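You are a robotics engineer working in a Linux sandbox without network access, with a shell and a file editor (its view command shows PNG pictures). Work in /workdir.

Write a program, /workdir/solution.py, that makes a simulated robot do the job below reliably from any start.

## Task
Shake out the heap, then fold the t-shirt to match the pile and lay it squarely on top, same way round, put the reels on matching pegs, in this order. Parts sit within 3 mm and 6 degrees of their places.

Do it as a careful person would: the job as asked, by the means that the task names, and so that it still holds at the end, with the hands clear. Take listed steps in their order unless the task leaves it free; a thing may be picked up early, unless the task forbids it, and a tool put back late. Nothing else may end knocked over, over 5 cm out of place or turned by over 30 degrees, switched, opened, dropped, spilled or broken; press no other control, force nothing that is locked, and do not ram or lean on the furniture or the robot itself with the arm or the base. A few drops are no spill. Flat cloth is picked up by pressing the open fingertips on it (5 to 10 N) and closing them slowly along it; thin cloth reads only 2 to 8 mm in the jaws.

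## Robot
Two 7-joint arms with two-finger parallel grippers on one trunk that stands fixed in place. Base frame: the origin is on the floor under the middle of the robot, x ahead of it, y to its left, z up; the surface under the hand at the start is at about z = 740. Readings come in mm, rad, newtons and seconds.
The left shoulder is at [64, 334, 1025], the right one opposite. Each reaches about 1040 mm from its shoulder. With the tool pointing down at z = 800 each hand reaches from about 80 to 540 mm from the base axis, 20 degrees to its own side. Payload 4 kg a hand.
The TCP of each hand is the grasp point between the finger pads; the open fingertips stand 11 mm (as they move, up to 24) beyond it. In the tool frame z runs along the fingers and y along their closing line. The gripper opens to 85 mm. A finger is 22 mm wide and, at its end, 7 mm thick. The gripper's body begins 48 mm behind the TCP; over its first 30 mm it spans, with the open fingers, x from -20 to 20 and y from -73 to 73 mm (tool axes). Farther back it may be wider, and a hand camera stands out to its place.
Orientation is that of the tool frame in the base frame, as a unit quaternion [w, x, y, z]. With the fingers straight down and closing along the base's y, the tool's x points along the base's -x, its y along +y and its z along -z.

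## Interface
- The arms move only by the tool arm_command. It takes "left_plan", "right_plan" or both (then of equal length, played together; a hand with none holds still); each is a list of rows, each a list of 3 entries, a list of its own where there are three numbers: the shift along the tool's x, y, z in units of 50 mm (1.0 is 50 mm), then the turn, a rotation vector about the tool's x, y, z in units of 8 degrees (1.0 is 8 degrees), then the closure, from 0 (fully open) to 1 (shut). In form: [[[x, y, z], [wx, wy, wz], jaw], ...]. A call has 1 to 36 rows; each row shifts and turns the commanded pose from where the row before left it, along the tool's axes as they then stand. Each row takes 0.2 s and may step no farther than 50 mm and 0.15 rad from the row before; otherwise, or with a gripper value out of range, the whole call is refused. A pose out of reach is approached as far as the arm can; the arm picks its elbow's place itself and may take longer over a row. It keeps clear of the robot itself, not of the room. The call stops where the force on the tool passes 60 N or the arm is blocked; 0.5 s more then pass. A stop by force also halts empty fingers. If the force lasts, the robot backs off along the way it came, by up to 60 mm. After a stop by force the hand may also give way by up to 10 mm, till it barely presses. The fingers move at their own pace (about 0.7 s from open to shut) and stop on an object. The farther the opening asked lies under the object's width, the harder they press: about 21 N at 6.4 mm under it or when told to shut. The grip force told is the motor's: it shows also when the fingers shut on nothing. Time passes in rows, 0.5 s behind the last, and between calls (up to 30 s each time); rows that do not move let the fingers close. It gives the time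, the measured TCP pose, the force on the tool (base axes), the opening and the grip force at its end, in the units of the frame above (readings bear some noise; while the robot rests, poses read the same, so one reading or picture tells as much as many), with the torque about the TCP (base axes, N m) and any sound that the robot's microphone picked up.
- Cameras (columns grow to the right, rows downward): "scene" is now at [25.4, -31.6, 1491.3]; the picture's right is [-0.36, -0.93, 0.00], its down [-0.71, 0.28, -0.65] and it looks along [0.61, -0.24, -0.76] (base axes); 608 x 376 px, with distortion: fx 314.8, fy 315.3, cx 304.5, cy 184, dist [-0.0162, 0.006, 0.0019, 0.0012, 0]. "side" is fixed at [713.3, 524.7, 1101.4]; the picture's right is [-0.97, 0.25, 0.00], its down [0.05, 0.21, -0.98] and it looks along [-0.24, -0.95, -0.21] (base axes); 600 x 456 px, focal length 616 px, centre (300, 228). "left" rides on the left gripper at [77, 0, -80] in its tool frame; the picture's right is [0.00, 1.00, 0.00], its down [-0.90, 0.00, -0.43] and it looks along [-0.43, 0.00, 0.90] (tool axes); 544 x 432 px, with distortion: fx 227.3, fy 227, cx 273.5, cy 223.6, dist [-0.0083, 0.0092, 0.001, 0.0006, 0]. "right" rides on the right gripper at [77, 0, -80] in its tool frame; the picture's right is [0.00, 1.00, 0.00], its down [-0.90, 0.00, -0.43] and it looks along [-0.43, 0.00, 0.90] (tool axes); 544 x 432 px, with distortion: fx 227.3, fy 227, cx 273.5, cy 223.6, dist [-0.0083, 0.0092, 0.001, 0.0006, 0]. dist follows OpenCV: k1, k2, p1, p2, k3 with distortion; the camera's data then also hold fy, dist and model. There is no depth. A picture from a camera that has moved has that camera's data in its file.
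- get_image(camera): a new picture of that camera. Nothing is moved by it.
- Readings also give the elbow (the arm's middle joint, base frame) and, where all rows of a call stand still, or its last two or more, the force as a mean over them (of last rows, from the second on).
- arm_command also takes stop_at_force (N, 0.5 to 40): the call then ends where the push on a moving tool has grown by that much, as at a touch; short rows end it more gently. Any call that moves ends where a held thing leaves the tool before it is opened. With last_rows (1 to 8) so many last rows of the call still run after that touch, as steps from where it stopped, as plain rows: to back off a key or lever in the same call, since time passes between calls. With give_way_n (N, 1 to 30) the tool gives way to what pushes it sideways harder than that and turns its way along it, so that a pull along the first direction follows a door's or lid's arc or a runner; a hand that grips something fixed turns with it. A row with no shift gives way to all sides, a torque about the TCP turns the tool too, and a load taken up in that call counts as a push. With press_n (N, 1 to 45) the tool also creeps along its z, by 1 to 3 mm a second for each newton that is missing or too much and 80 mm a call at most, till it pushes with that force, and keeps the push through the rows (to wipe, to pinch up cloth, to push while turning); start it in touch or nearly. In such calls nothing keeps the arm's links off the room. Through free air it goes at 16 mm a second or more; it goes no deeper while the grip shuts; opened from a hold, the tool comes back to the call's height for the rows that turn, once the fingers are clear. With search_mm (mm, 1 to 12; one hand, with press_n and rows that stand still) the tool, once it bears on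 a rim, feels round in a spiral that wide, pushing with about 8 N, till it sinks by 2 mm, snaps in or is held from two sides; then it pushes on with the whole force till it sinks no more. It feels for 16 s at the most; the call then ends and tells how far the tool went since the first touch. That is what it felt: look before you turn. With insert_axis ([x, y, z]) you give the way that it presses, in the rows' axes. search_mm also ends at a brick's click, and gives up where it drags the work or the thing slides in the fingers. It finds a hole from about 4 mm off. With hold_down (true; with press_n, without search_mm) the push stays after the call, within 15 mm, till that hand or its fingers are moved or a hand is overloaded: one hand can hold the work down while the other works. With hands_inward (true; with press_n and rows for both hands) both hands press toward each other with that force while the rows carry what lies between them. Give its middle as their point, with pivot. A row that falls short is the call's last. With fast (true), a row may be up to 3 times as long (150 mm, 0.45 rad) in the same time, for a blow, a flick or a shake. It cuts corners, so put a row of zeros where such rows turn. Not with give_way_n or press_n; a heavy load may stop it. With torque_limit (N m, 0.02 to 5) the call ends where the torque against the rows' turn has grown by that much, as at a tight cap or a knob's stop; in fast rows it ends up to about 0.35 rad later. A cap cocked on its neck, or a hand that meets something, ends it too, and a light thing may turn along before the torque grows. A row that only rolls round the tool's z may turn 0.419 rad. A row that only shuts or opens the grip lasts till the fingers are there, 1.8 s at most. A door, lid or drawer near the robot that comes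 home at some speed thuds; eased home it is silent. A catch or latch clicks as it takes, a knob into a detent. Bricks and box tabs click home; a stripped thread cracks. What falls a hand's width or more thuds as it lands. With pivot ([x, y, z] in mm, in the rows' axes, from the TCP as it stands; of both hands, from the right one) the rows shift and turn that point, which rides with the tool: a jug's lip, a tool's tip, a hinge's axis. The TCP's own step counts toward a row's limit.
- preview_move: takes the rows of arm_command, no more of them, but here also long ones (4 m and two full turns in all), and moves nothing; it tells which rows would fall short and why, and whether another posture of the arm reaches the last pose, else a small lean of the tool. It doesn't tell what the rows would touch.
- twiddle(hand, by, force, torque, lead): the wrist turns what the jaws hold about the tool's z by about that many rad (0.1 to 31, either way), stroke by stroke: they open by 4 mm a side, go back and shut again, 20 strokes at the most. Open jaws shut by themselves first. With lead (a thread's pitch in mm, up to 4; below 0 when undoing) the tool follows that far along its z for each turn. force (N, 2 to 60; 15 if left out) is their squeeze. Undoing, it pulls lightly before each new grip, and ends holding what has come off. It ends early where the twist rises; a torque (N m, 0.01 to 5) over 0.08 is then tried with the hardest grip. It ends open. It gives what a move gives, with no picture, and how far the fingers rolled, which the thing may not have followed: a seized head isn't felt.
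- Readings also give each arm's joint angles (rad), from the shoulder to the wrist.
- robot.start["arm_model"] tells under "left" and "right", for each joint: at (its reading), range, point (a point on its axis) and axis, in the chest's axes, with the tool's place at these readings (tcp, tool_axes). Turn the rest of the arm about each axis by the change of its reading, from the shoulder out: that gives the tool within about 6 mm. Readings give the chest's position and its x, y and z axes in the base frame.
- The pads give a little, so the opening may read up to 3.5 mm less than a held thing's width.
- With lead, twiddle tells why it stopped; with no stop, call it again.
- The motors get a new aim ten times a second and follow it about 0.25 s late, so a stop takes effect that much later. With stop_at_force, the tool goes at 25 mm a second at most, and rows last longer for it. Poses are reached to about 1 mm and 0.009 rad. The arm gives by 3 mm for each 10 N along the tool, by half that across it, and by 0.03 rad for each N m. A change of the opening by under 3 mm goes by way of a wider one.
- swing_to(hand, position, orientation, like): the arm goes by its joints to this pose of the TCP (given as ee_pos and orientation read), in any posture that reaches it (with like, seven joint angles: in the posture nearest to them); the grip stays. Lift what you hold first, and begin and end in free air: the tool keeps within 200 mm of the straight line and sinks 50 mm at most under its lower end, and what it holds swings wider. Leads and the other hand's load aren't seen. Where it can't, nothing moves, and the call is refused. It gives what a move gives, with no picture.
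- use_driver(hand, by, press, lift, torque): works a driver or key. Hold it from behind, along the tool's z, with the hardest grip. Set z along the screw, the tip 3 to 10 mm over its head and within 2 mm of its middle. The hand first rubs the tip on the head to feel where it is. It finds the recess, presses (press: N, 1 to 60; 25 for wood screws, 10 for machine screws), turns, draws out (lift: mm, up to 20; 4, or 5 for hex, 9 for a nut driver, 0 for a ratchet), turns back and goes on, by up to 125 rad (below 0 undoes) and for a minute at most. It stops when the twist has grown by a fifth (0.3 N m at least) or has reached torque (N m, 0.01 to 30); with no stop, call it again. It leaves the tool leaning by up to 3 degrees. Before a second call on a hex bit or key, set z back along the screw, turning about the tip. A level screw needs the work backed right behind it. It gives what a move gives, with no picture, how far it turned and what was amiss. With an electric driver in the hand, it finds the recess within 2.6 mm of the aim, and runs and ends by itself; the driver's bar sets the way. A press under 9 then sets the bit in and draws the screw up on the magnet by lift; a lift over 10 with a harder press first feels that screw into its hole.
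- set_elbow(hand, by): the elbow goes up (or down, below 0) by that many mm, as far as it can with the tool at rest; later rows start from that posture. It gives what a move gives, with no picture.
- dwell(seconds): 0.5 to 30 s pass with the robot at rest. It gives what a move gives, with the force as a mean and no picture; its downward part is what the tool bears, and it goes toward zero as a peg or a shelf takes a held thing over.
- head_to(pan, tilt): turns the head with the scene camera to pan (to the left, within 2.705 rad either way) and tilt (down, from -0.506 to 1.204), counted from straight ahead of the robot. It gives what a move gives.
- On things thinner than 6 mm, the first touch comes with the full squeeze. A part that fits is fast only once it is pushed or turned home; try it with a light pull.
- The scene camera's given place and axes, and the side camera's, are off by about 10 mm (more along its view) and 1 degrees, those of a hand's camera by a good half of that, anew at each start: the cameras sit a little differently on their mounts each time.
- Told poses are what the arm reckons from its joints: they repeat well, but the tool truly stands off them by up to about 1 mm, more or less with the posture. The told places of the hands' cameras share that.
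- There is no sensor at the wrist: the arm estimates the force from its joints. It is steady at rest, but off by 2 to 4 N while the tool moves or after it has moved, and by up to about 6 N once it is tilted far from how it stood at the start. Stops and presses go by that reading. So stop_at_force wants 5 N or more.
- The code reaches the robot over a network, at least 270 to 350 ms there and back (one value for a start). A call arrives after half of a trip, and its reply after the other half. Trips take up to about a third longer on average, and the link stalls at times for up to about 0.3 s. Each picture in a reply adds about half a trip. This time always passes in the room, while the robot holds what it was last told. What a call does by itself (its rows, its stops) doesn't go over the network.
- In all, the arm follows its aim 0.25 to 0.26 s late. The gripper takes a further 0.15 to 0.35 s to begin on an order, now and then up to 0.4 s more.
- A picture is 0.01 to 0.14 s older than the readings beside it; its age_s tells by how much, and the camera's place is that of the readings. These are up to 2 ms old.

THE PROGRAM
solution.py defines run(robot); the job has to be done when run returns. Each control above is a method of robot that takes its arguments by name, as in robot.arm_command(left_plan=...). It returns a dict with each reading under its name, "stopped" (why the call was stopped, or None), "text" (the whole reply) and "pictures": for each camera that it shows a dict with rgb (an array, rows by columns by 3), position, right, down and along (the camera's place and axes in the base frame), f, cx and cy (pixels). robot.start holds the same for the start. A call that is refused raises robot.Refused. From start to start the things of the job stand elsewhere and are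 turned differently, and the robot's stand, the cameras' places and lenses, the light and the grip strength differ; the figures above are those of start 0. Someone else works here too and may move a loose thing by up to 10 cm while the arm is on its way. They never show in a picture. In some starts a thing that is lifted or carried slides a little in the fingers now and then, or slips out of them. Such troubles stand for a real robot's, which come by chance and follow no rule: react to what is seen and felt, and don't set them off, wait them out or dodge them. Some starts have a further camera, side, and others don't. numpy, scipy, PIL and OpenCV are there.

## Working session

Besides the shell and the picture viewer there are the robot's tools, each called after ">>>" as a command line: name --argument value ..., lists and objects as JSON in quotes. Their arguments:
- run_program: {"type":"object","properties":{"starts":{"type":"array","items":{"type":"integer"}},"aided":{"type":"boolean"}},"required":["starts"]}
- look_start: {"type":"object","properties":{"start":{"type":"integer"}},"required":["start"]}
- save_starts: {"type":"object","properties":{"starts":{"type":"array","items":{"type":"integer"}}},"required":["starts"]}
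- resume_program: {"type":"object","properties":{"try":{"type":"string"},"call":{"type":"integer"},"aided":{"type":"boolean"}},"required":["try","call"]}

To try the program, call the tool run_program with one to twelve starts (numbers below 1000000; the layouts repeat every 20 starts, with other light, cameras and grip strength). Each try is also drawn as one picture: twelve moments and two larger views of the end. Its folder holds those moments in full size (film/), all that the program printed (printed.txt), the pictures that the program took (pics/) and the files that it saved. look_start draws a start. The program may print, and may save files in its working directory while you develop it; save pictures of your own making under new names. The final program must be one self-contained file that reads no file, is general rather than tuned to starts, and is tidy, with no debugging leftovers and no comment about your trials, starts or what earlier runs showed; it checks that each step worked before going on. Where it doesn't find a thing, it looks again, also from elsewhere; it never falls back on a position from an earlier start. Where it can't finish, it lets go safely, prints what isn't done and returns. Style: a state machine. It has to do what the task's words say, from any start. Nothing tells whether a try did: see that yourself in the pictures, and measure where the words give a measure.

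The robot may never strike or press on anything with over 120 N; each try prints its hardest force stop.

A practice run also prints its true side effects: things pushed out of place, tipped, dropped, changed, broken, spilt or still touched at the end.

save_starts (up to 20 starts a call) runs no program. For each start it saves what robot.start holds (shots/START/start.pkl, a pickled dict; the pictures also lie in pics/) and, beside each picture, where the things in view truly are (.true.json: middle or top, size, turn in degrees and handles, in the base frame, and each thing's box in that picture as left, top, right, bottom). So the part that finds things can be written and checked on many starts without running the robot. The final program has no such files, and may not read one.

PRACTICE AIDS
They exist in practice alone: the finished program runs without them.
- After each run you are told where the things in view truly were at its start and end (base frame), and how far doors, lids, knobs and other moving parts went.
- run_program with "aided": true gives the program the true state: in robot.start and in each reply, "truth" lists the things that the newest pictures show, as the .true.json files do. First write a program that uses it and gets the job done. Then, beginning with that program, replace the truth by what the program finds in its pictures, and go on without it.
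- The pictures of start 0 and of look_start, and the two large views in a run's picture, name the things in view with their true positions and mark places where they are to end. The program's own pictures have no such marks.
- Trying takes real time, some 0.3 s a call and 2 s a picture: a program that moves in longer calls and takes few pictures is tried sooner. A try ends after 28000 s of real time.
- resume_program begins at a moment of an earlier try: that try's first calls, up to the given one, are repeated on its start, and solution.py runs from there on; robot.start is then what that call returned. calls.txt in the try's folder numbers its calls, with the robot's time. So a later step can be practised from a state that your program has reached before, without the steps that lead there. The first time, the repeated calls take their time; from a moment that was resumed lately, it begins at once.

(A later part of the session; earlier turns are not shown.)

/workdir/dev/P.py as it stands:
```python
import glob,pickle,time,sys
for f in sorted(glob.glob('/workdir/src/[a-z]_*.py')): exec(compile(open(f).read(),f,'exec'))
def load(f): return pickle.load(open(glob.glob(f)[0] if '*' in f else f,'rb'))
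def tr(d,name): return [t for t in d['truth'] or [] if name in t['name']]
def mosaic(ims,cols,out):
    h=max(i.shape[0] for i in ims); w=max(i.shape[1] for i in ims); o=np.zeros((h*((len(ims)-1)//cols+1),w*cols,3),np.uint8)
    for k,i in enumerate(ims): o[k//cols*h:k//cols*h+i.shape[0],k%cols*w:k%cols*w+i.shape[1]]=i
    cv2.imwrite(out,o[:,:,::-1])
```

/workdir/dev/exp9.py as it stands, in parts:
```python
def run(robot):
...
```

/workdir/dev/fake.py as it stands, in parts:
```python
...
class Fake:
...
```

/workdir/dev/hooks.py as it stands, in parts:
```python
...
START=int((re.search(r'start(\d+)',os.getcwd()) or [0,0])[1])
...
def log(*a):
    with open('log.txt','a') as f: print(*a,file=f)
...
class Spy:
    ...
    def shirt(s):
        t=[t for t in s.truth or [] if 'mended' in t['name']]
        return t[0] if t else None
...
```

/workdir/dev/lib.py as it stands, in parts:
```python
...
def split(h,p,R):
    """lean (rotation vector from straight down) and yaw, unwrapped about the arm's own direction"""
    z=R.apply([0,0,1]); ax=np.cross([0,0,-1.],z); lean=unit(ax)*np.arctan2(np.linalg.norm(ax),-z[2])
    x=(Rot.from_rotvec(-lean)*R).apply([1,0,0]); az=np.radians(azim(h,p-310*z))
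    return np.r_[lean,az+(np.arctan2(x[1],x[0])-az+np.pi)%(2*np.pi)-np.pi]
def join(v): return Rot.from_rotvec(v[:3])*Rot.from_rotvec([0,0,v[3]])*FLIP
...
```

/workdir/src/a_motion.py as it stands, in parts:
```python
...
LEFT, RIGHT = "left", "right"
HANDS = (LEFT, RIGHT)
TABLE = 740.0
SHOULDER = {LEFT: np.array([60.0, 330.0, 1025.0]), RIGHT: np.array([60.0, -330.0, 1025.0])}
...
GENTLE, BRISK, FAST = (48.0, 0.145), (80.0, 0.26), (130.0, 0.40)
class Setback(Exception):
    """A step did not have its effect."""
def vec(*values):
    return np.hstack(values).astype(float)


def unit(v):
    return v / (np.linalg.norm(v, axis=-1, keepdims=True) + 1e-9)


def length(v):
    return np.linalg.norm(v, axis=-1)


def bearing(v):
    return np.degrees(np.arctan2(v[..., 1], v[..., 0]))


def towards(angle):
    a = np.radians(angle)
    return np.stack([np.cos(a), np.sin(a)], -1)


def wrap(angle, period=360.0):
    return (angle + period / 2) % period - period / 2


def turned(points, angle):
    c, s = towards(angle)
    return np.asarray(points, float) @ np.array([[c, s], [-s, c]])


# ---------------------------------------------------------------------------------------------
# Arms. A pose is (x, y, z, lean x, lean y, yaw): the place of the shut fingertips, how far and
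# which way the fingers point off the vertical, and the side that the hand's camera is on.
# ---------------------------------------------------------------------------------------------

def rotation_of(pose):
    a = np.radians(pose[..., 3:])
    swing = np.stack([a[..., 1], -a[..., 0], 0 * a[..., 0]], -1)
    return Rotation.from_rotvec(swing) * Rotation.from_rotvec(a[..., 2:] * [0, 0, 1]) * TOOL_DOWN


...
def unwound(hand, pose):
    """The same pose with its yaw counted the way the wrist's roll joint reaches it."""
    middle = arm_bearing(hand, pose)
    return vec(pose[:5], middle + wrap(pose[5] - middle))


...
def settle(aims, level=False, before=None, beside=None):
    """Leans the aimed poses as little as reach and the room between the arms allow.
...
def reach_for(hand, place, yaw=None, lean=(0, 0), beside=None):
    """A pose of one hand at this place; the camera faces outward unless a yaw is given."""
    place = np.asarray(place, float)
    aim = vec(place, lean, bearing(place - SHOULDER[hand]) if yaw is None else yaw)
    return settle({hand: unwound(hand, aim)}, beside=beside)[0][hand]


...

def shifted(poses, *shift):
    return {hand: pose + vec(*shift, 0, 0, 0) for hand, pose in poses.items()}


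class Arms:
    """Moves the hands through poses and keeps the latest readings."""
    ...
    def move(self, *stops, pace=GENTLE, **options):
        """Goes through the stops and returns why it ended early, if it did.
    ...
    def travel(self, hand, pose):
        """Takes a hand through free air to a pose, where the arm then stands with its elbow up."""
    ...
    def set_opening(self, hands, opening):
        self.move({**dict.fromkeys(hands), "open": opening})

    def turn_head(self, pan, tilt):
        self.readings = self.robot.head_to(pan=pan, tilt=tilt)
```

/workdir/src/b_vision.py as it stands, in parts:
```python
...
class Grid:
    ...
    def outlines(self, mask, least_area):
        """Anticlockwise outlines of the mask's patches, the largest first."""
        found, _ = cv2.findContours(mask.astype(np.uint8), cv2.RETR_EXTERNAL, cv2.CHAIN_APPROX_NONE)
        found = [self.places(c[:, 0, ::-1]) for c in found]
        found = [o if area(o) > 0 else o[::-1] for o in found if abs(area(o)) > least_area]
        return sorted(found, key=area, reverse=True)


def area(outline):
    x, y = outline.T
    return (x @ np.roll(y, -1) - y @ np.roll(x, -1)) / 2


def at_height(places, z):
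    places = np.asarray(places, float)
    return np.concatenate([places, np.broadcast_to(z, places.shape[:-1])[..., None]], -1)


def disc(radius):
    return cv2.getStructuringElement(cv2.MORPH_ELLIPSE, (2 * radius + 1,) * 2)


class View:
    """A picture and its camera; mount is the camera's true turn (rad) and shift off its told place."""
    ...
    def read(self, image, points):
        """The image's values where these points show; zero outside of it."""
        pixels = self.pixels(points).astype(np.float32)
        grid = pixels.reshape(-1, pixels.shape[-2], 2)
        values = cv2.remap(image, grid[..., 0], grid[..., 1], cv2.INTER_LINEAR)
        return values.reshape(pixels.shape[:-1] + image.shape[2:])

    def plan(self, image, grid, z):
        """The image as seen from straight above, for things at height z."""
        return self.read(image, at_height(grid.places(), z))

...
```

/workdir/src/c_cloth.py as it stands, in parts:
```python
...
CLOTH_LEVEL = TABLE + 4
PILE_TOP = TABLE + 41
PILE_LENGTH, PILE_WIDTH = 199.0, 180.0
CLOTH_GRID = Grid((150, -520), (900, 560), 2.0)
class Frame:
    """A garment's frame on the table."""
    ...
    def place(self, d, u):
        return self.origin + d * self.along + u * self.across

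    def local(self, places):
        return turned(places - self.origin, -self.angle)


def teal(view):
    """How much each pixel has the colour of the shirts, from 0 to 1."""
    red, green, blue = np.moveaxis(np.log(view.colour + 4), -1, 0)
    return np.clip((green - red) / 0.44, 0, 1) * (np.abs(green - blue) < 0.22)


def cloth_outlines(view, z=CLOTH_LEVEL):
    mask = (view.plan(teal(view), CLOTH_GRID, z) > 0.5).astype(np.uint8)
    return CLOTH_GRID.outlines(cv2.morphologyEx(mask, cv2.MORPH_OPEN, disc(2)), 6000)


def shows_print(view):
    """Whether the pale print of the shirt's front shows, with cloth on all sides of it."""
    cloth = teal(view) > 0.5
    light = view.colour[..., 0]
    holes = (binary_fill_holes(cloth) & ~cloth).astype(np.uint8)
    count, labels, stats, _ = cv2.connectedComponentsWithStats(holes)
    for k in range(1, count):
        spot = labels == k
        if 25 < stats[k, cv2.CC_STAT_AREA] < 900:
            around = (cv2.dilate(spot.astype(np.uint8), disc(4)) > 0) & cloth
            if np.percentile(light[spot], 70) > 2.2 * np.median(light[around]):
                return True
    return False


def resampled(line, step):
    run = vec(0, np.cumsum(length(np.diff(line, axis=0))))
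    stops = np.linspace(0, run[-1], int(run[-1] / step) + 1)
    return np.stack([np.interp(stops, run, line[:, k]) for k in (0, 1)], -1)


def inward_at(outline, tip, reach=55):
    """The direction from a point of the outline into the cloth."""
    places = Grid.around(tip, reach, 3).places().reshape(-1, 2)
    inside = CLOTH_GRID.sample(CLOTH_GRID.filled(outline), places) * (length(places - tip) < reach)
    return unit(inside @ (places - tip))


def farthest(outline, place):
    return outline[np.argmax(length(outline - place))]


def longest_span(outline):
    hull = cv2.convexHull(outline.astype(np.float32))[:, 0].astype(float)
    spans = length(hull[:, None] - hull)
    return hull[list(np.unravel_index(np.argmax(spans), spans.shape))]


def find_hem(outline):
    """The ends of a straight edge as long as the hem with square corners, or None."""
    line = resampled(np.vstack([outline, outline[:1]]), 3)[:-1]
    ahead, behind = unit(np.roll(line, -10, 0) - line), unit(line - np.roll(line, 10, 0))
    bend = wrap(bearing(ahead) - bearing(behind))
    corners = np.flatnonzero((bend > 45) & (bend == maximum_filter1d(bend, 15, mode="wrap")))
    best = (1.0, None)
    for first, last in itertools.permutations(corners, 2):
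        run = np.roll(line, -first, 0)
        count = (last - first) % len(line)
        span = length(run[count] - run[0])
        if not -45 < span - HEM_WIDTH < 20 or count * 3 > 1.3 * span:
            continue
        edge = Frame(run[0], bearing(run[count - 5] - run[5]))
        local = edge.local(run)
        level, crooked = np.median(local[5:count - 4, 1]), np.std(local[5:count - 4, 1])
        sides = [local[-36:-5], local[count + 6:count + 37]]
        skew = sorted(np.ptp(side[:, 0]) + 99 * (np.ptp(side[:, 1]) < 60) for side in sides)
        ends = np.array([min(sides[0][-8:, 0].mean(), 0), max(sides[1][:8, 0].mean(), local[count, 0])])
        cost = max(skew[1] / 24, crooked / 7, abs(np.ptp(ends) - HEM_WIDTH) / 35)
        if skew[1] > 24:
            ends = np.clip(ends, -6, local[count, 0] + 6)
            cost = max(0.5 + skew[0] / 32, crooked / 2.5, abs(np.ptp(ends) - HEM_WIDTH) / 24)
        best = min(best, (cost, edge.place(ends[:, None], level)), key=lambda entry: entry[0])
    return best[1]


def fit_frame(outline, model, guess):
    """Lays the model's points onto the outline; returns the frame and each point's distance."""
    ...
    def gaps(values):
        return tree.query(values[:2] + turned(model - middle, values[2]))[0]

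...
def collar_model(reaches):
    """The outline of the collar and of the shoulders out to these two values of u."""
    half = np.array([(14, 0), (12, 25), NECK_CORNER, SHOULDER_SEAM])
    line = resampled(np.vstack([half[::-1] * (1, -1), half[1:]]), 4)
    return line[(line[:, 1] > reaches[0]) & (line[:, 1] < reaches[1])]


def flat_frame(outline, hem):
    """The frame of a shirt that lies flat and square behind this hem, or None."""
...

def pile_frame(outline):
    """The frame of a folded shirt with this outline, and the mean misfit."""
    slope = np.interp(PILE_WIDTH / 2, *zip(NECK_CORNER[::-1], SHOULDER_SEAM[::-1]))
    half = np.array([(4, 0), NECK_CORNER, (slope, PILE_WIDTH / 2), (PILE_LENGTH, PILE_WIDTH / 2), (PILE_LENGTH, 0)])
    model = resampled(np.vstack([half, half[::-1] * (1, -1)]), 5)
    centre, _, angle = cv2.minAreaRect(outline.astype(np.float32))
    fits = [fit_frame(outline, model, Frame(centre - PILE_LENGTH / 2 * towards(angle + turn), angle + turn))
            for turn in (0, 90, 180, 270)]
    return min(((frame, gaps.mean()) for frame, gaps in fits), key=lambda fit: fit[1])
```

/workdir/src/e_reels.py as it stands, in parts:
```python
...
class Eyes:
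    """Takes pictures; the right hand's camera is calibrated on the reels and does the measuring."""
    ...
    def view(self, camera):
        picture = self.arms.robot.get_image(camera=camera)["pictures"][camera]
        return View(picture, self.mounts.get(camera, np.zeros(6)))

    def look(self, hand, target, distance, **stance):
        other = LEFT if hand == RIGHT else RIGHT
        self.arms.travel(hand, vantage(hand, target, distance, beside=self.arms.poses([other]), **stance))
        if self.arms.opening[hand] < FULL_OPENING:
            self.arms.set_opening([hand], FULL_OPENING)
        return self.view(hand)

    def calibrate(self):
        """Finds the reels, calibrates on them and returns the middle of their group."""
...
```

View /workdir/v/a.png

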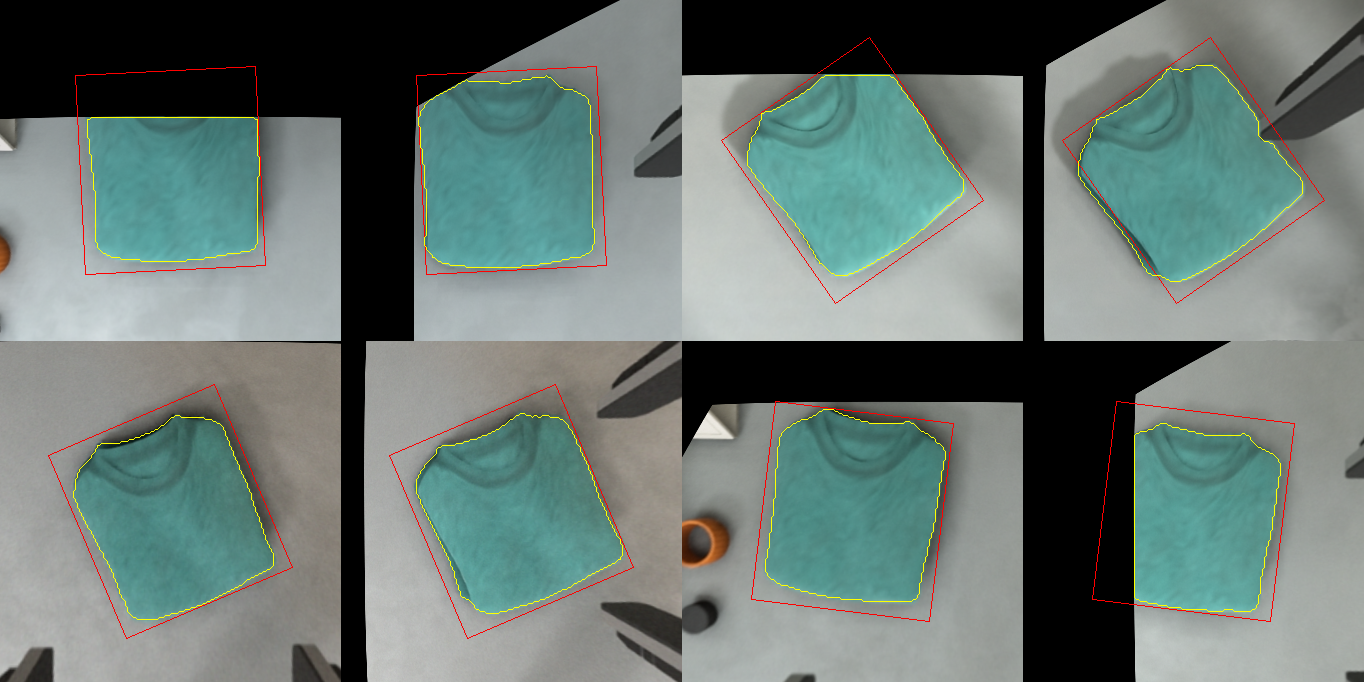

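```bash
cd /workdir; python3 - <<'E'
p='src/c_cloth.py'; s=open(p).read()
s=s.replace("PILE_LENGTH, PILE_WIDTH = 199.0, 180.0","PILE_LENGTH, PILE_WIDTH = 195.0, 172.0")
a=s.index('def cloth_outlines'); b=s.index('def shows_print')
s=s[:a]+'''def cloth_outlines(view, z=CLOTH_LEVEL, without=None):
    """The outlines of cloth at height z, leaving out the pile that has this frame."""
    image = teal(view)
    if without:
        box = [vec(without.place(d, u), height) for d in (-12, PILE_LENGTH + 12)
               for u in (-PILE_WIDTH / 2 - 14, PILE_WIDTH / 2 + 14) for height in (TABLE, PILE_TOP)]
        cv2.fillConvexPoly(image, cv2.convexHull(view.pixels(np.array(box)).astype(np.int32)), 0)
    mask = (view.plan(image, CLOTH_GRID, z) > 0.5).astype(np.uint8)
    return CLOTH_GRID.outlines(cv2.morphologyEx(mask, cv2.MORPH_OPEN, disc(2)), 6000)


def in_full_view(view, outline, z):
    """Whether the outline lies clear of the picture's border and of the open fingers."""
    pixels = view.pixels(at_height(outline, z))
    return pixels.min() > 4 and np.all(pixels.max(0) < (view.rgb.shape[1] - 4, view.centre[1] + 28))


def middle_of(outline):
    return (outline.min(0) + outline.max(0)) / 2


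'''+s[b:]
s=s.replace('''def find_hem(outline):
    """The ends of a straight edge as long as the hem with square corners, or None."""''','''def find_hem(outline, crease=None):
    """The ends of a straight edge as long as the hem with square corners, or None.

    crease is a place where a fold is known to run."""''')
s=s.replace('''        edge = Frame(run[0], bearing(run[count - 5] - run[5]))''','''        if crease is not None and length(run[count // 2] - crease) < 60:
            continue
        edge = Frame(run[0], bearing(run[count - 5] - run[5]))''')
a=s.index('def pile_frame')
s=s[:a]+'''def folded_frame(outline, angles=None):
    """The frame of a folded shirt with this outline, and the mean misfit of its shape."""
    side = PILE_WIDTH / 2
    collar = collar_model((-side, side))
    rest = np.array([collar[-1], (PILE_LENGTH - 6, side - 3), (PILE_LENGTH, 0), (PILE_LENGTH - 6, 3 - side), collar[0]])
    model = np.vstack([collar, resampled(rest, 5)])
    centre, _, angle = cv2.minAreaRect(outline.astype(np.float32))
    scaled = centre + (outline - centre) * np.sqrt(abs(area(model) / area(outline)))
    fits = [fit_frame(scaled, model, Frame(centre - PILE_LENGTH / 2 * towards(guess), guess))
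            for guess in angles or angle + np.arange(0, 360, 90)]
    return min(((frame, gaps.mean()) for frame, gaps in fits), key=lambda fit: fit[1])
'''
open(p,'w').write(s)
E
cat > dev/t.py <<'E'
from P import *
M=pickle.load(open('/workdir/dev/mounts.pkl','rb'))
for f in sorted(glob.glob('/workdir/runs/007_start1[2579]/p1[45]*'))+sorted(glob.glob('/workdir/runs/008_start*/p*_right_pile.pkl')):
    d=load(f); v=View(d['pic'],M[f.split('/')[-2]] if 'right' in f else np.zeros(6)); t=max(tr(d,'folded'),key=lambda t:t['centre'][2]); c=np.array(t['centre'])
    o=min(cloth_outlines(v,768),key=lambda o:length(o.mean(0)-c[:2])); t0=time.time(); fr,m=folded_frame(o)
    print(f[-32:],in_full_view(v,o,768),np.ptp(fr.local(o),axis=0).round(),(fr.place(97.5,0)-c[:2]).round(1),round(wrap(fr.angle-t['yaw']+90),1),round(m,1),round(time.time()-t0,2))
for f in sorted(glob.glob('/workdir/runs/008_start[0-3]/p*_right_heap.pkl')):
    d=load(f); v=View(d['pic']); o=min(cloth_outlines(v,768),key=lambda o:length(o.mean(0)-(560,-120))); print(round(folded_frame(o)[1],1))
E
cd dev; python3 t.py; cd ..; grep -hE "shake|<module><_run_code l.*r:" runs/008_start{1,6,7,11}/log.txt | cut -c1-200 | head -24
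```

```text
s/007_start12/p14_left_pile0.pkl False [176. 151.] [-17.5  -1.2] 88.1 3.2 0.06
s/007_start12/p15_left_pile1.pkl False [198. 181.] [4.7 2.6] -0.4 2.7 0.05
s/007_start15/p14_left_pile0.pkl False [195. 178.] [ 6.3 -0.1] 0.2 3.7 0.05
s/007_start15/p15_left_pile1.pkl False [198. 189.] [5.1 4.9] 1.3 3.5 0.05
s/007_start17/p14_left_pile0.pkl False [195. 172.] [-6.8 -1.8] 0.1 2.2 0.05
s/007_start17/p15_left_pile1.pkl False [190. 177.] [ 1.7 -9. ] 1.1 2.5 0.04
s/007_start19/p14_left_pile0.pkl True [194. 174.] [5.2 1.2] -1.6 2.2 0.06
s/007_start19/p15_left_pile1.pkl False [193. 158.] [-0.9 -5.3] -3.0 6.5 0.06
ns/008_start0/p06_right_pile.pkl False [193. 173.] [ 0.8 -1.3] -0.7 2.3 0.05
ns/008_start1/p06_right_pile.pkl True [194. 173.] [0.2 0.7] -1.4 2.4 0.04
s/008_start10/p06_right_pile.pkl True [195. 171.] [ 0.1 -1. ] 0.6 2.4 0.05
s/008_start11/p06_right_pile.pkl True [193. 176.] [ 0.8 -1.2] -0.9 2.4 0.05
ns/008_start2/p06_right_pile.pkl True [192. 173.] [ 1.8 -1.8] -1.5 2.3 0.04
ns/008_start3/p06_right_pile.pkl True [194. 173.] [0.3 0.1] -0.8 2.4 0.05
ns/008_start4/p06_right_pile.pkl True [195. 173.] [-0.2 -1.3] -0.4 2.4 0.04
ns/008_start5/p06_right_pile.pkl True [194. 172.] [-0.8 -1.8] -1.0 2.6 0.06
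ns/008_start6/p06_right_pile.pkl False [194. 174.] [ 1.3 -0.5] -1.1 2.3 0.04
ns/008_start7/p06_right_pile.pkl True [199. 173.] [-1.  -0.2] -0.0 2.5 0.06
ns/008_start8/p06_right_pile.pkl False [193. 175.] [ 0.4 -2.3] -2.1 2.8 0.05
ns/008_start9/p06_right_pile.pkl True [193. 173.] [ 0.8 -1. ] -0.7 2.4 0.05
5.0
5.2
5.0
4.9
#18 t=37.4 R229 shake<strip l:613,-158,1148 w8.8 F0,-2,0  | 645,-159,924 657,-193,1044 614,-179,999 686,-234,918 575,-176,1014 o0.14 z1177
#30 t=63.5 R602 shake<strip l:610,-242,1244 w2.4 F-1,-3,-1  | 702,-237,934 586,-261,786 632,-257,812 620,-258,1228 679,-261,1020 o0.14 z1243
#37 t=78.8 R939 <module><_run_code l:519,119,1074 w2.4 F-2,-2,0 r:520,-319,1074 w1.9 F-1,0,0  | 518,36,777 527,-237,774 514,-321,1061 519,119,1048 542,-109,973 o0.2 z1071
#38 t=82.4 R1010 shake<<module> l:520,119,1074 w2.4 F-1,-2,1 r:520,-319,1074 w1.9 F1,1,0  | 529,33,780 501,-238,773 515,-321,1061 520,119,1048 533,-109,970 o0.18 z1071
#39 t=86.3 R1091 <module><_run_code l:270,120,774 w1.9 F1,-2,2 r:277,-325,772 w1.9 F0,1,0  | 516,40,748 518,-245,742 269,-324,761 271,119,748 336,-111,746 o0.73 z773
#50 t=110.6 R1483 shake<spread l:467,15,1171 w1.6 F0,-2,1 r:470,-216,1172 w2.9 F-1,-1,-1  | 470,14,1150 469,-218,1148 494,-258,863 488,34,823 440,-146,778 o0.18 z1161
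#18 t=36.7 R213 shake<strip l:612,-157,1149 w9.2 F2,1,0  | 662,-127,958 656,-196,1064 597,-168,1052 696,-210,898 602,-222,991 o0.14 z1188
#30 t=64.3 R574 shake<strip l:610,-243,1244 w2.4 F1,0,1  | 621,-226,920 555,-257,784 690,-250,810 620,-259,1228 609,-220,1021 o0.14 z1239
#37 t=81.0 R944 <module><_run_code l:520,111,1074 w2.4 F0,-1,0 r:521,-312,1073 w2.4 F0,0,2  | 518,12,777 497,-243,785 520,-314,1048 522,112,1048 532,-105,972 o0.21 z1069
#38 t=83.7 R1009 shake<<module> l:520,112,1074 w2.4 F0,-2,-1 r:521,-311,1073 w2.4 F-1,1,0  | 518,17,778 513,-247,785 520,-313,1048 522,112,1049 532,-105,970 o0.2 z1069
#39 t=87.7 R1099 <module><_run_code l:269,112,776 w2.8 F1,-1,1 r:276,-318,773 w2.4 F1,1,2  | 517,25,742 511,-256,746 269,-314,749 270,111,750 335,-108,746 o0.71 z769
#62 t=138.4 R1963 shake<spread l:467,15,1172 w2.4 F0,0,-1 r:472,-216,1173 w3.2 F-2,-1,0  | 468,19,1148 473,-217,1148 470,-259,859 489,43,842 443,-121,792 o0.2 z1164
#18 t=37.5 R231 shake<strip l:612,-158,1150 w9.2 F0,-1,-3  | 692,-156,1014 645,-202,1077 634,-153,993 713,-209,931 583,-251,959 o0.12 z1182
#30 t=65.2 R625 shake<strip l:611,-244,1244 w3.2 F0,-1,-2  | 707,-264,954 579,-258,800 646,-268,828 621,-260,1231 684,-305,1043 o0.13 z1251
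#37 t=80.7 R999 <module><_run_code l:519,114,1075 w3.2 F-1,-3,-1 r:521,-314,1074 w2.8 F2,5,0  | 553,24,795 496,-233,787 525,-312,1062 520,112,1052 530,-103,975 o0.18 z1068
#38 t=83.4 R1064 shake<<module> l:520,114,1075 w3.2 F0,-2,-1 r:521,-315,1073 w2.8 F0,4,-1  | 515,33,794 502,-234,788 525,-313,1061 521,112,1052 532,-104,975 o0.17 z1067
#39 t=87.2 R1150 <module><_run_code l:272,116,775 w3.2 F1,-3,0 r:276,-321,773 w2.8 F1,4,1  | 511,33,746 505,-250,746 277,-316,761 274,115,752 336,-105,746 o0.7 z771
#50 t=111.1 R1592 shake<spread l:467,17,1173 w1.6 F1,0,1 r:472,-216,1172 w2.1 F1,2,-1  | 470,17,1151 472,-216,1152 488,-262,841 475,41,829 442,-130,771 o0.17 z1161
#18 t=35.0 R196 shake<strip l:612,-157,1150 w6.3 F1,0,-3  | 562,-115,974 609,-186,1076 680,-203,978 609,-156,885 613,-144,955 o0.12 z1187
#30 t=61.0 R556 shake<strip l:610,-244,1244 w2.3 F1,0,-3  | 680,-291,801 592,-281,940 620,-261,1226 579,-252,808 648,-192,1018 o0.13 z1247
#37 t=76.6 R915 <module><_run_code l:519,119,1074 w2.3 F0,-2,-1 r:519,-320,1073 w2.1 F0,3,-1  | 519,-319,1059 527,-112,883 519,119,1047 483,-195,807 516,18,872 o0.17 z1064
#38 t=79.3 R971 shake<<module> l:519,119,1074 w2.3 F1,-1,0 r:519,-319,1073 w2.1 F-2,2,-2  | 519,-318,1059 520,-111,883 519,119,1047 486,-195,805 506,19,872 o0.17 z1065
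#39 t=83.1 R1058 <module><_run_code l:271,121,774 w2.3 F0,-1,0 r:277,-326,772 w2.1 F0,3,2  | 273,-322,759 420,-105,755 272,121,747 480,-202,741 423,19,742 o0.61 z765
#50 t=104.2 R1393 shake<spread l:470,95,1102 w3.6 F-1,0,0 r:470,-296,1104 w2.3 F-2,0,-2  | 445,-245,800 430,31,816 474,96,1095 468,-296,1079 497,-88,1002 o0.23 z1104
```

```bash
cd /workdir; python3 - <<'E'
# move Eyes to its own file
s=open('src/e_reels.py').read()
i=s.index('\n\n# ---------------------------------------------------------------------------------------------\n# Putting reels')
open('src/d_eyes.py','w').write(s[:i]); open('src/f_reels.py','w').write(s[i:])
import os; os.remove('src/e_reels.py')
p='src/a_motion.py'; s=open(p).read()
s=s.replace('''def shifted(poses, *shift):''','''def plan_grips(paths, closings, hands=None, level=True):
    """Chooses a hand and a yaw for each path; returns the poses along the paths and their cost.

    A path's rows are poses whose yaw counts from the grip, which closes along the given bearing."""
    plans = []
    for order in [hands] if hands else itertools.permutations(HANDS, len(paths)):
        for sides in itertools.product((90, -90), repeat=len(paths)):
            yaws = [unwound(hand, vec(path[0][:5], closing + side))[5]
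                    for hand, path, closing, side in zip(order, paths, closings, sides)]
            stops, total = [], 0.0
            for row in zip(*paths):
                aims = {hand: pose + vec(0, 0, 0, 0, 0, yaw) for hand, pose, yaw in zip(order, row, yaws)}
                poses, cost = settle(aims, level and not stops, stops[-1] if stops else None)
                stops.append(poses)
                total += cost
            plans.append((stops, total))
    return min(plans, key=lambda plan: plan[1])


def shifted(poses, *shift):''')
open(p,'w').write(s)
E
cat > src/e_shirt.py <<'E'


# ---------------------------------------------------------------------------------------------
# Spreading, folding and stacking the shirt
# ---------------------------------------------------------------------------------------------

TIP_OPENING, TIP_DEPTH = 42.0, 30.0
EDGE_OPENING, EDGE_DEPTH = 36.0, 22.0
HEM_GAP, WIDEST_GAP = 260.0, 435.0
SIDE_CREASE = ((110.0, 90.0), (SHIRT_LENGTH, 70.0))
CROSS_CREASE = 203.0


def lay_down(end, heading, hang, drag):
    """Places through which a hand lays hanging cloth out behind it."""
    run = towards(heading) * (hang + drag)
    return [vec(end - run, TABLE + hang + 25), vec(end - 0.66 * run, TABLE + 0.66 * hang),
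            vec(end - 0.33 * run, TABLE + 0.3 * hang), vec(end - 25 * unit(run), TABLE + 22), vec(end, TABLE + 10)]


def fold_over(held, landing, rise, lean):
    """Poses that turn an edge over in an arc, leaning at last so that it drops flat."""
    middle, half = (held + landing) / 2, (held - landing) / 2
    return [vec(middle + half * np.cos(np.pi * t), TABLE + 4 + 0.8 * length(half) * np.sin(np.pi * t) + rise * t,
                unit(half) * lean * t, 0) for t in (0.22, 0.44, 0.66, 0.86, 1.0)]


class ShirtWork:
    """Knows the pile and the shirt as last seen, and handles the shirt with both hands."""

    def __init__(self, arms, eyes):
        self.arms, self.eyes = arms, eyes
        self.pile = self.frame = self.outline = self.hem = self.expected = None
        self.held = []
        self.front_up = False
        self.lane = 0.0

    # Looking

    def find_pile_and_heap(self):
        for pan in (0.1, 0.6, -0.5):
            self.arms.turn_head(pan, 0.87)
            places = [middle_of(o) for o in cloth_outlines(self.eyes.view("scene"), PILE_TOP)]
            for place in sorted(places, key=lambda p: length(p - SHOULDER[LEFT][:2])):
                if self.measure_pile(place):
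                    others = [p for p in places if p is not place]
                    self.lane = np.clip(self.pile.place(PILE_LENGTH / 2, 0)[1] - 360, -100, -50)
                    self.expected = others[0] if others else vec(500, self.lane)
                    self.arms.turn_head(-0.12, 0.85)
                    return
        raise Setback("the pile was not found")

    def view_of_pile(self, place):
        """A view that has the whole pile in it and the pile's outline, or None."""
        self.arms.rest(LEFT)
        for _ in range(3):
            outward = bearing(place - SHOULDER[RIGHT][:2])
            view = self.eyes.look(RIGHT, vec(place - 30 * towards(outward), PILE_TOP), 280, yaws=[outward],
                                  lean=15 * towards(outward))
            outlines = cloth_outlines(view, PILE_TOP - 13)
            if not outlines:
                return None
            outline = min(outlines, key=lambda o: length(middle_of(o) - place))
            if in_full_view(view, outline, PILE_TOP - 13):
                return view, outline
            place = middle_of(outline)
        return None

    def measure_pile(self, place):
        seen = self.view_of_pile(place)
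        if seen:
            frame, misfit = folded_frame(seen[1])
            if misfit < 3.8:
                self.pile = frame
                return True
        return False

    def look_at_shirt(self, distance=390):
        self.arms.rest(LEFT)
        place, others = self.expected, [vec(500, self.lane), vec(350, 200), vec(650, 150), vec(400, -350)]
        seen = None
        for _ in range(6):
            view = self.eyes.look(RIGHT, vec(place, TABLE), distance, yaws=[0])
            outlines = cloth_outlines(view, without=self.pile)
            if outlines:
                outline = min(outlines, key=lambda o: length(o - self.expected).min() - np.sqrt(area(o)))
                seen = view, outline
                if in_full_view(view, outline, CLOTH_LEVEL) or length(middle_of(outline) - place) < 12:
                    break
                place = middle_of(outline)
            elif others:
                place = others.pop(0)
        if seen is None:
            raise Setback("the shirt was not found")
        self.outline, self.front_up = seen[1], shows_print(seen[0])
        self.expected = middle_of(self.outline)

    def survey(self):
        """Looks at the shirt, for its hem and for whether it lies ready to be folded."""
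        self.look_at_shirt()
        stretched = len(self.held) == 2 and length(self.held[0] - self.held[1]) > HEM_WIDTH + 20
        self.hem = find_hem(self.outline, np.mean(self.held, 0) if stretched else None)
        self.frame = None if self.hem is None or self.front_up else flat_frame(self.outline, self.hem)
        if self.frame and (abs(self.frame.angle) > 15 or length(self.frame.origin - (290, self.lane)) > 70):
            self.frame = None

    def opposite_tips(self):
        """Two corners of the shirt that lie far apart, as the way it was last let go suggests, or None."""
        ends = longest_span(self.outline)
        if len(self.held) == 2 and all(length(self.outline - place).min() < 45 for place in self.held):
            line = Frame(self.held[0], bearing(self.held[1] - self.held[0]))
            apex = self.outline[np.argmax(np.abs(line.local(self.outline)[:, 1]))]
            ends = np.array([apex, farthest(self.outline, apex)])
        return ends if self.held and length(ends[0] - ends[1]) > 345 else None

    # Gripping

    def pinch(self, poses, opening, top=5.0, base=TABLE):
        """Sets the open fingertips on the cloth and closes them along it."""
        arms = self.arms
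        poses = {hand: vec(pose[:2], base, pose[3:]) for hand, pose in poses.items()}
        sinks = {hand: abs(rotation_of(pose).apply([0, 1, 0])[2]) * opening / 2 for hand, pose in poses.items()}
        if RIGHT not in poses:
            arms.rest(RIGHT)
        for hand in sorted(poses, reverse=True):
            if not arms.travel(hand, shifted(poses, 0, 0, 120)[hand]):
                raise Setback("a hand cannot get to the shirt")
        hover = {hand: pose + vec(0, 0, max(top, 2 * sinks[hand]) + 10 - sinks[hand], 0, 0, 0)
                 for hand, pose in poses.items()}
        if arms.move({**hover, "open": opening, "rows": 4}):
            raise Setback("a hand was stopped above the shirt")
        for hand, pose in poses.items():
            arms.move({hand: pose + vec(0, 0, sinks[hand] - 6, 0, 0, 0), "rows": 3}, stop_at_force=6)
        touching = shifted(arms.poses(poses), 0, 0, 1)
        shares = np.linspace(0.2, 1, 5) if max(sinks.values()) > 4 else [1]
        arms.move(*[{**{hand: pose - vec(0, 0, share * sinks[hand], 0, 0, 0) for hand, pose in touching.items()},
                     "open": opening * (1 - share)} for share in shares], dict.fromkeys(poses))

    def release(self, hands, opening, sweeps=None):
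        """Opens the fingers and draws them off the cloth, along the sweeps or else straight back."""
        poses = self.arms.poses(hands)
        self.held = [pose[:2] for pose in poses.values()]
        backs = sweeps or {hand: -36 * rotation_of(pose).apply([0, 0, 1]) for hand, pose in poses.items()}
        clear = {hand: pose + vec(backs[hand], 0, 0, 0) for hand, pose in poses.items()}
        self.arms.set_opening(hands, opening)
        self.arms.move({**clear, "rows": 2}, shifted(clear, 0, 0, 40), {**shifted(clear, 0, 0, 170), "pace": BRISK})

    def carry(self, *stops, pace=GENTLE):
        stopped = self.arms.move(*stops, pace=pace)
        if stopped:
            raise Setback("the hands were stopped with the shirt: " + stopped)

    def shake(self, hands):
        poses = self.arms.poses(hands)
        self.carry(*[shifted(poses, 0, 0, dip) for dip in (-100, -100, 0, 0, -100, -100, 0)], pace=FAST)

    def tip_grip(self, tip, inward=None):
        """Where the fingers come down on a corner, and the bearing that they close along."""
        inward = inward_at(self.outline, tip) if inward is None else inward
        return tip + inward * (TIP_DEPTH - TIP_OPENING / 2), bearing(inward)

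    # Spreading

    def shake_by_one_tip(self):
        """Hangs the shirt from a corner, shakes it and lays it down drawn out to its full length."""
        tip = farthest(self.outline, self.held[0] if len(self.held) == 1 else self.outline.mean(0))
        place, closing = self.tip_grip(tip)
        top, end = vec(630, self.lane - 170, TABLE + 490), vec(310, self.lane + 130, TABLE + 25)
        turn = wrap(bearing(top - end) - closing)
        path = [vec(place, TABLE, 0, 0, 0), vec(place, TABLE + 150, 0, 0, 0)]
        path += [vec(top[:2] + (end - top)[:2] * t, top[2] + (end - top)[2] * min(1, t / 0.9), 0, 0, turn)
                 for t in (0, 0.3, 0.6, 0.9, 1)]
        stops, _ = plan_grips([path], [closing], [LEFT])
        self.pinch(stops[0], TIP_OPENING, top=25)
        self.carry(*stops[1:3], pace=BRISK)
        self.shake([LEFT])
        self.carry(*stops[3:])
        self.release([LEFT], 50, {LEFT: vec(25 * unit((end - top)[:2]), 5)})
        self.expected = (top + end)[:2] / 2

    def pair_paths(self, places, middles, heading, gap, turns):
        """Paths that lift two grips, left first, and take them side by side through these middles."""
        first = wrap(bearing(places[0] - places[1]) - 90)
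        half = vec((np.mean(places, 0) + middles[0][:2]) / 2, (TABLE + 130 + middles[0][2]) / 2)
        paths = []
        for place, side, turn in zip(places, (90, -90), turns):
            beside = (gap + length(places[0] - places[1])) / 4 * towards((first + heading) / 2 + side)
            paths.append([vec(place, TABLE, 0, 0, 0), vec(place, TABLE + 130, 0, 0, 0),
                          vec(half + vec(beside, 0), 0, 0, turn / 2)]
                         + [vec(m + vec(gap / 2 * towards(heading + side), 0), 0, 0, turn) for m in middles])
        return paths

    def lay_from_pair(self, stops, heading):
        self.carry(*stops)
        poses = self.arms.poses()
        middle = np.mean([pose[:2] for pose in poses.values()], 0)
        self.release(HANDS, 40, {hand: vec(25 * unit(towards(heading) + 0.6 * unit(pose[:2] - middle)), 4)
                                 for hand, pose in poses.items()})
        self.expected = middle - 170 * towards(heading)

    def shake_by_two_tips(self, tips):
        """Stretches the shirt between two corners, shakes it and lays it out."""
        gap = min(1.03 * length(tips[0] - tips[1]), WIDEST_GAP)
        middles = [vec(560, self.lane, TABLE + 320)] + lay_down(vec(330, self.lane), 180, 290, 40)
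        plans = []
        for pair in (tips, tips[::-1]):
            places, closings = zip(*map(self.tip_grip, pair))
            turn = -wrap(bearing(pair[0] - pair[1]) - 90)
            if abs(turn) < 115:
                plans.append(plan_grips(self.pair_paths(places, middles, 0, gap, (turn, turn)), closings, HANDS))
        stops, _ = min(plans, key=lambda plan: plan[1])
        self.pinch(stops[0], TIP_OPENING, top=15)
        self.carry(*stops[1:4], pace=BRISK)
        self.shake(HANDS)
        self.lay_from_pair(stops[4:], 180)

    def hang_by_hem(self, shaking):
        """Lifts the shirt by its hem and lays it front down: along x if it can, else sideways."""
        edge = unit(self.hem[1] - self.hem[0])
        grips = [self.tip_grip(corner, unit(turned(edge, 90) + way * edge)) for corner, way in zip(self.hem, (1, -1))]
        angle = wrap(bearing(edge) - 90)
        if abs(angle) < (65 if self.front_up else 115):
            grips.reverse()
        places, closings = zip(*grips)
        turn = -wrap(bearing(places[0] - places[1]) - 90)
        middles = [vec(430, self.lane, TABLE + 410)] + lay_down(vec(675, self.lane), 0, 360, 55)
        stops, _ = plan_grips(self.pair_paths(places, middles, 0, HEM_GAP, (turn, turn)), closings, HANDS)
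        self.pinch(stops[0], TIP_OPENING, top=12)
        self.carry(*stops[1:4], pace=BRISK)
        if shaking:
            self.shake(HANDS)
        if not shows_print(self.eyes.view("scene")):
            self.lay_from_pair(stops[4:], 0)
            return
        middles = [vec(460, self.lane - 110, TABLE + 410)] + lay_down(vec(470, self.lane + 160), 90, 360, 10)
        stops = stops[3:4]
        for middle, heading in zip(middles, [-45] + [-90] * 5):
            aims = {}
            for hand, closing, side in zip(HANDS, closings, (90, -90)):
                squared = wrap(-closing - turn, 180) * heading / -90
                aims[hand] = vec(middle + vec(HEM_GAP / 2 * towards(heading + side), 0), 0, 0,
                                 stops[0][hand][5] + heading + squared)
            stops.append(settle(aims, before=stops[-1])[0])
        self.lay_from_pair(stops[1:], 90)

    # Folding

    def fold_side(self, side):
        """Folds a sleeve and the strip below it onto the back; side is the sign of their u."""
        frame = self.frame
        d, out = (frame.local(self.outline) * (1, side)).T
        sleeve = np.argmax(np.where(np.abs(d - 130) < 55, out - 0.15 * np.abs(d - 110), 0))
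        hem_d = d[(out > 90) & (out < 135)].max() - 15
        edges = [(d[sleeve], out[sleeve]), (hem_d, out[np.abs(d - hem_d) < 6].max())]
        ends = [frame.place(at, side * u) for at, u in SIDE_CREASE]
        crease = Frame(ends[0], bearing(ends[1] - ends[0]))
        paths = []
        for at, u in edges:
            held = frame.place(at, side * (u - EDGE_DEPTH))
            landing = crease.place(*crease.local(held) * (1, -1))
            paths.append([vec(held + side * frame.across * EDGE_OPENING / 2, TABLE, 0, 0, 0)]
                         + fold_over(held, landing, 14 if side > 0 else 18, 35))
        stops, _ = plan_grips(paths, [frame.angle + 90] * 2)
        self.pinch(stops[0], EDGE_OPENING, top=12)
        self.carry(*[{**stop, "rows": 2} for stop in stops[1:]])
        self.release(HANDS, 26)

        unmoved = frame.local(self.outline)[out < 55][::3]
        self.look_at_shirt(330)
        self.frame, gaps = fit_frame(self.outline, unmoved, frame)
        reach = (self.frame.local(self.outline)[:, 1] * side).max()
        if np.median(gaps) > 4 or not 68 < reach < 104:
            raise Setback("a side of the shirt did not fold in")
E
cat > dev/exp10.py <<'E'
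def half_fold(w,opt):
    f=w.frame; loc=f.local(w.outline); paths=[]
    if opt==1:
        op=54; band=loc[(loc[:,0]>40)&(loc[:,0]<90),1]; us=(band.max()-20,band.min()+20)
        for u in us:
            held=f.place(50,u); land=f.place(2*CROSS_CREASE-50,u)
            paths.append([vec(held-f.along*op/2,TABLE,0,0,0)]+fold_over(held,land,26,35))
    else:
        op=44; band=loc[(loc[:,0]>340)&(loc[:,0]<375),1]; mid=(band.max()+band.min())/2; hw=max(52,np.ptp(band)/2-20)
        for u in (mid+hw,mid-hw):
            dh=loc[np.abs(loc[:,1]-u)<12,0].max()-30; held=f.place(dh,u); land=f.place(2*CROSS_CREASE-dh,u-mid)
            paths.append([vec(held+f.along*op/2,TABLE,0,0,0)]+fold_over(held,land,26,35))
    stops,c=plan_grips(paths,[f.angle]*2); log('half',opt,round(c,1))
    w.pinch(stops[0],op,top=28); w.carry(*[{**s,'rows':2} for s in stops[1:]]); w.eyes.view('scene'); w.release(HANDS,28)
    w.expected=f.place(300 if opt==1 else 100,0); w.look_at_shirt(260)
    w.frame,m=folded_frame(w.outline,[f.angle+(180 if opt==1 else 0)]); log('packet',round(m,1),np.ptp(w.frame.local(w.outline),axis=0).round(),round(w.frame.angle))
def stack_plan(f,loc,P,end,two,flip):
    # end: +1 fold end, -1 collar end
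    lo,hi=loc[:,0].min(),loc[:,0].max(); dmid=(lo+hi)/2; um=(loc[:,1].min()+loc[:,1].max())/2; L=hi-lo
    op,dep=64,(42 if end>0 else 55); turn=wrap(P.angle-f.angle+(180 if flip else 0)); paths=[]
    for u in ((58,-58) if two else (0,)):
        n=-end*f.along; nt=-end*P.along; held=f.place(dmid+end*(L/2-dep),um+u); goal=P.place(PILE_LENGTH/2+end*(L/2-dep+10),-u if flip else u); l=L-dep+10
        path=[vec(held-n*(op/2-2),TABLE,n*16,0),vec(held+n*l*0.05,TABLE+l*0.45,n*12,0),vec(held+n*l*0.55,TABLE+l*0.95,0,0,0),vec(held+n*l*0.8,PILE_TOP+l+35,0,0,0),
              vec(goal+nt*(l+5),PILE_TOP+l+35,0,0,turn),vec(goal+nt*(l-5),PILE_TOP+l,nt*5,turn),vec(goal+nt*l*0.6,PILE_TOP+l*0.78,nt*15,turn),vec(goal+nt*l*0.22,PILE_TOP+l*0.4,nt*28,turn),vec(goal,PILE_TOP+16,nt*35,turn)]
        paths.append(path)
    return (*plan_grips(paths,[f.angle]*len(paths),level=False),op)
def stack(w,end,two,flip):
    w.measure_pile(w.pile.place(PILE_LENGTH/2,0)); w.arms.travel(RIGHT,reach_for(RIGHT,(500,-200,1000)))
    stops,c,op=stack_plan(w.frame,w.frame.local(w.outline),w.pile,end,two,flip); hands=list(stops[0])
    log('stack',end,two,flip,round(c,1),[{h[0]:np.round(p[3:]).astype(int).tolist() for h,p in o.items()} for o in (stops[0],stops[-1])])
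    w.pinch(stops[0],op,top=35); w.arms.turn_head(0.15,0.85); w.carry(*[{**s,'rows':2} for s in stops[1:4]]); w.eyes.view('scene'); w.carry({**stops[4],'rows':10}); w.eyes.view('scene')
    w.carry(*[{**s,'rows':3} for s in stops[5:]]); w.eyes.view('scene'); w.release(hands,30)
    w.view_of_pile(w.pile.place(PILE_LENGTH/2,0)); w.arms.rest(RIGHT); w.eyes.view('scene')
VAR=[(1,1,0),(1,-1,0),(2,-1,0),(1,1,0),(2,1,0),(1,-1,1)]
def run(robot):
    spy=Spy(robot); a=Arms(spy); e=Eyes(a); a.rest(LEFT); w=ShirtWork(a,e)
    mid=e.calibrate(); pickle.dump(e.mounts[RIGHT],open('mount.pkl','wb'))
    w.find_pile_and_heap(); log('pile',w.pile.place(97.5,0).round(),round(w.pile.angle),'lane',w.lane,[(t['centre'],t['yaw']) for t in spy.truth or [] if 'folded' in t['name']])
    pairs=hems=0
    for cycle in range(9):
        try:
            w.survey(); tips=w.opposite_tips()
            if w.frame: break
            if cycle==8: return
            if w.hem is not None: log('==HEM',w.hem.round().tolist(),w.front_up); pairs=0; hems+=1; w.hang_by_hem(hems>2)
            elif tips is not None and pairs<3: log('==TIPS',tips.round().tolist()); pairs+=1; w.shake_by_two_tips(tips)
            else: log('==ONE'); pairs=0; w.shake_by_one_tip()
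        except Setback as x:
            log('SETBACK',x); e.view('scene'); w.release(HANDS,60); w.held=[]
    opt,end,two=VAR[START%6]
    for step in (lambda:w.fold_side(1),lambda:w.fold_side(-1),lambda:half_fold(w,opt),lambda:stack(w,end,two,opt==2)):
        try: log('==STEP'); step()
        except Setback as x:
            log('SETBACK',x)
            if 'did not fold' not in str(x): e.view('scene'); w.release(HANDS,60); return
    log('END',spy.shirt(),[(t['centre'],t['yaw']) for t in spy.truth or [] if 'folded' in t['name']])
E
cat > dev/t.py <<'E'
from P import *
exec(open('/workdir/dev/exp10.py').read())
piles=[((426,275),-67),((437,274),-86),((545,290),-93),((644,299),-61),((441,268),-120),((667,368),-105),((556,352),-66),((610,389),-97)]
loc=np.array([(0,-86),(195,86.)])
for opt,end,two in [(1,1,0),(1,-1,0),(1,1,1),(1,-1,1),(2,1,0),(2,-1,0)]:
    out=[]
    for c,y in piles:
        P=Frame(np.array(c)-97.5*towards(y-90),y-90); f=Frame((690,-70),180) if opt==1 else Frame((290,-70),0)
        st,cost,_=stack_plan(f,loc,P,end,two,opt==2); out.append(f"{cost:.0f}"+''.join(f"{h[0]}{(-end*P.along)@p[3:5]:.0f}" for h,p in st[-1].items()))
    print(opt,end,two,out)
E
cd dev; python3 t.py
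```

```text
1 1 0 ['3l22', '4l8', '2l20', '1l35', '3l13', '1l35', '1l27', '1l28']
1 -1 0 ['2l35', '3l35', '2l28', '3l18', '2l35', '4l10', '2l28', '3l14']
1 1 1 ['17r34l-1', '18r5l1', '18r3l20', '24r35l18', '27r14l33', '31r29l40', '21r35l15', '30r32l37']
1 -1 1 ['16r2l35', '13r10l35', '16r6l28', '35r-31l21', '27r24l23', '41r5l5', '27r-20l28', '33r-2l18']
2 1 0 ['2l22', '3l8', '1l20', '0l35', '3l13', '1l35', '1l27', '1l28']
2 -1 0 ['1l35', '2l35', '1l28', '2l18', '1l35', '3l10', '1l28', '2l14']
```

```bash
cd /workdir; cat > dev/t.py <<'E'
from P import *
from fake import Fake
def log(*a): print('   ',*a)
exec(open('/workdir/dev/exp10.py').read())
M=pickle.load(open('/workdir/dev/mounts.pkl','rb'))
_pg=plan_grips
def plan_grips(*a,**k):
    t=time.time(); r=_pg(*a,**k); print('   plan',round(r[1],1),f'{time.time()-t:.2f}s',[' '.join(f"{h[0]}{np.round(p[3:]).astype(int).tolist()}" for h,p in r[0][i].items()) for i in (0,len(r[0])//2,-1)]); return r
def setup(s,tag,scene=1):
    d=load(f'/workdir/runs/008_start{s}/p*_right_{tag}.pkl'); pics={'right':d['pic'],'scene':load(f'/workdir/runs/008_start{scene}/p*_scene_hem0hang.pkl')['pic']}
    fk=Fake(lambda k:None,None); fk.get_image=lambda camera:dict(fk.r,pictures={camera:pics[camera]})
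    a=Arms(fk); e=Eyes(a); e.mounts[RIGHT]=M[f'008_start{s}']; w=ShirtWork(a,e); w.lane=-80; w.expected=vec(450,-100); w.pile=Frame((530,300),180); w.survey(); print(s,tag,w.hem is not None,bool(w.frame),w.front_up); return w
w=setup(0,'heap'); w.shake_by_one_tip(); print(w.held,w.arms.readings['clock'])
w=setup(1,'heap'); w.shake_by_one_tip()
w=setup(6,'strip1'); w.held=[vec(320,-30)]; print(w.opposite_tips()); w.shake_by_two_tips(longest_span(w.outline))
w=setup(4,'diag'); w.held=[vec(270,110),vec(270,-300)]; t=w.opposite_tips(); print(t); w.shake_by_two_tips(t)
w=setup(6,'diag'); w.hang_by_hem(False)
w=setup(3,'diag',3); 
_s=settle
def settle(*a,**k):
    r=_s(*a,**k)
    if 'before' in k: print('      ',round(r[1],1),{h[0]:p.round().tolist() for h,p in r[0].items()})
    return r
w.hang_by_hem(False); settle=_s
w=setup(6,'diag'); w.outline=turned(w.outline-(515,-110),90)+(470,90); w.hem=find_hem(w.outline); w.hang_by_hem(False)
w=setup(2,'hem1'); w.outline=w.outline+(15,30); w.hem=find_hem(w.outline); w.frame=f=flat_frame(w.outline,w.hem); o=w.outline
for sd in (1,-1):
    w.frame=f; w.outline=o
    try: w.fold_side(sd)
    except Setback as x: print(x)
for opt in (1,2):
    w.frame=f; l=f.local(o); l[:,1]=np.clip(l[:,1],-85,85); w.outline=f.place(l[:,:1],l[:,1:]); half_fold(w,opt)
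w.frame=Frame((690,-80),180); w.outline=w.frame.place(*np.array([(0,-86),(195,86.)]).T[:,:,None]); stack(w,1,0,0)
E
cd dev; python3 t.py
```

```text
0 heap False False False
[array([310.00000041,  49.99999966])] 17.0
1 heap False False False
6 strip1 False False True
None
4 diag False False False
[[ 510. -214.]
 [ 276.  118.]]
6 diag True False False
3 diag True False True
6 diag True False False
2 hem1 True True False
a side of the shirt did not fold in
a side of the shirt did not fold in
   plan 9.3 0.33s ['l[1, -24, 92] r[0, -4, -88]', 'l[-16, -13, 92] r[-20, 7, -88]', 'l[-11, -18, 92] r[-14, 0, -88]']
    half 1 9.3
    packet 6.4 [391. 345.] -178
   plan 14.4 0.33s ['l[1, -20, 92] r[0, 0, -88]', 'l[21, -18, 92] r[23, 1, -88]', 'l[5, -28, 92] r[11, -9, -88]']
    half 2 14.4
    packet 5.9 [400. 347.] -5
   plan 5.2 0.04s ['r[16, 0, 90]', 'r[26, 10, 90]', 'r[14, 0, 90]']
    stack 1 0 0 5.2 [{'r': [16, 0, 90]}, {'r': [14, 0, 90]}]
```

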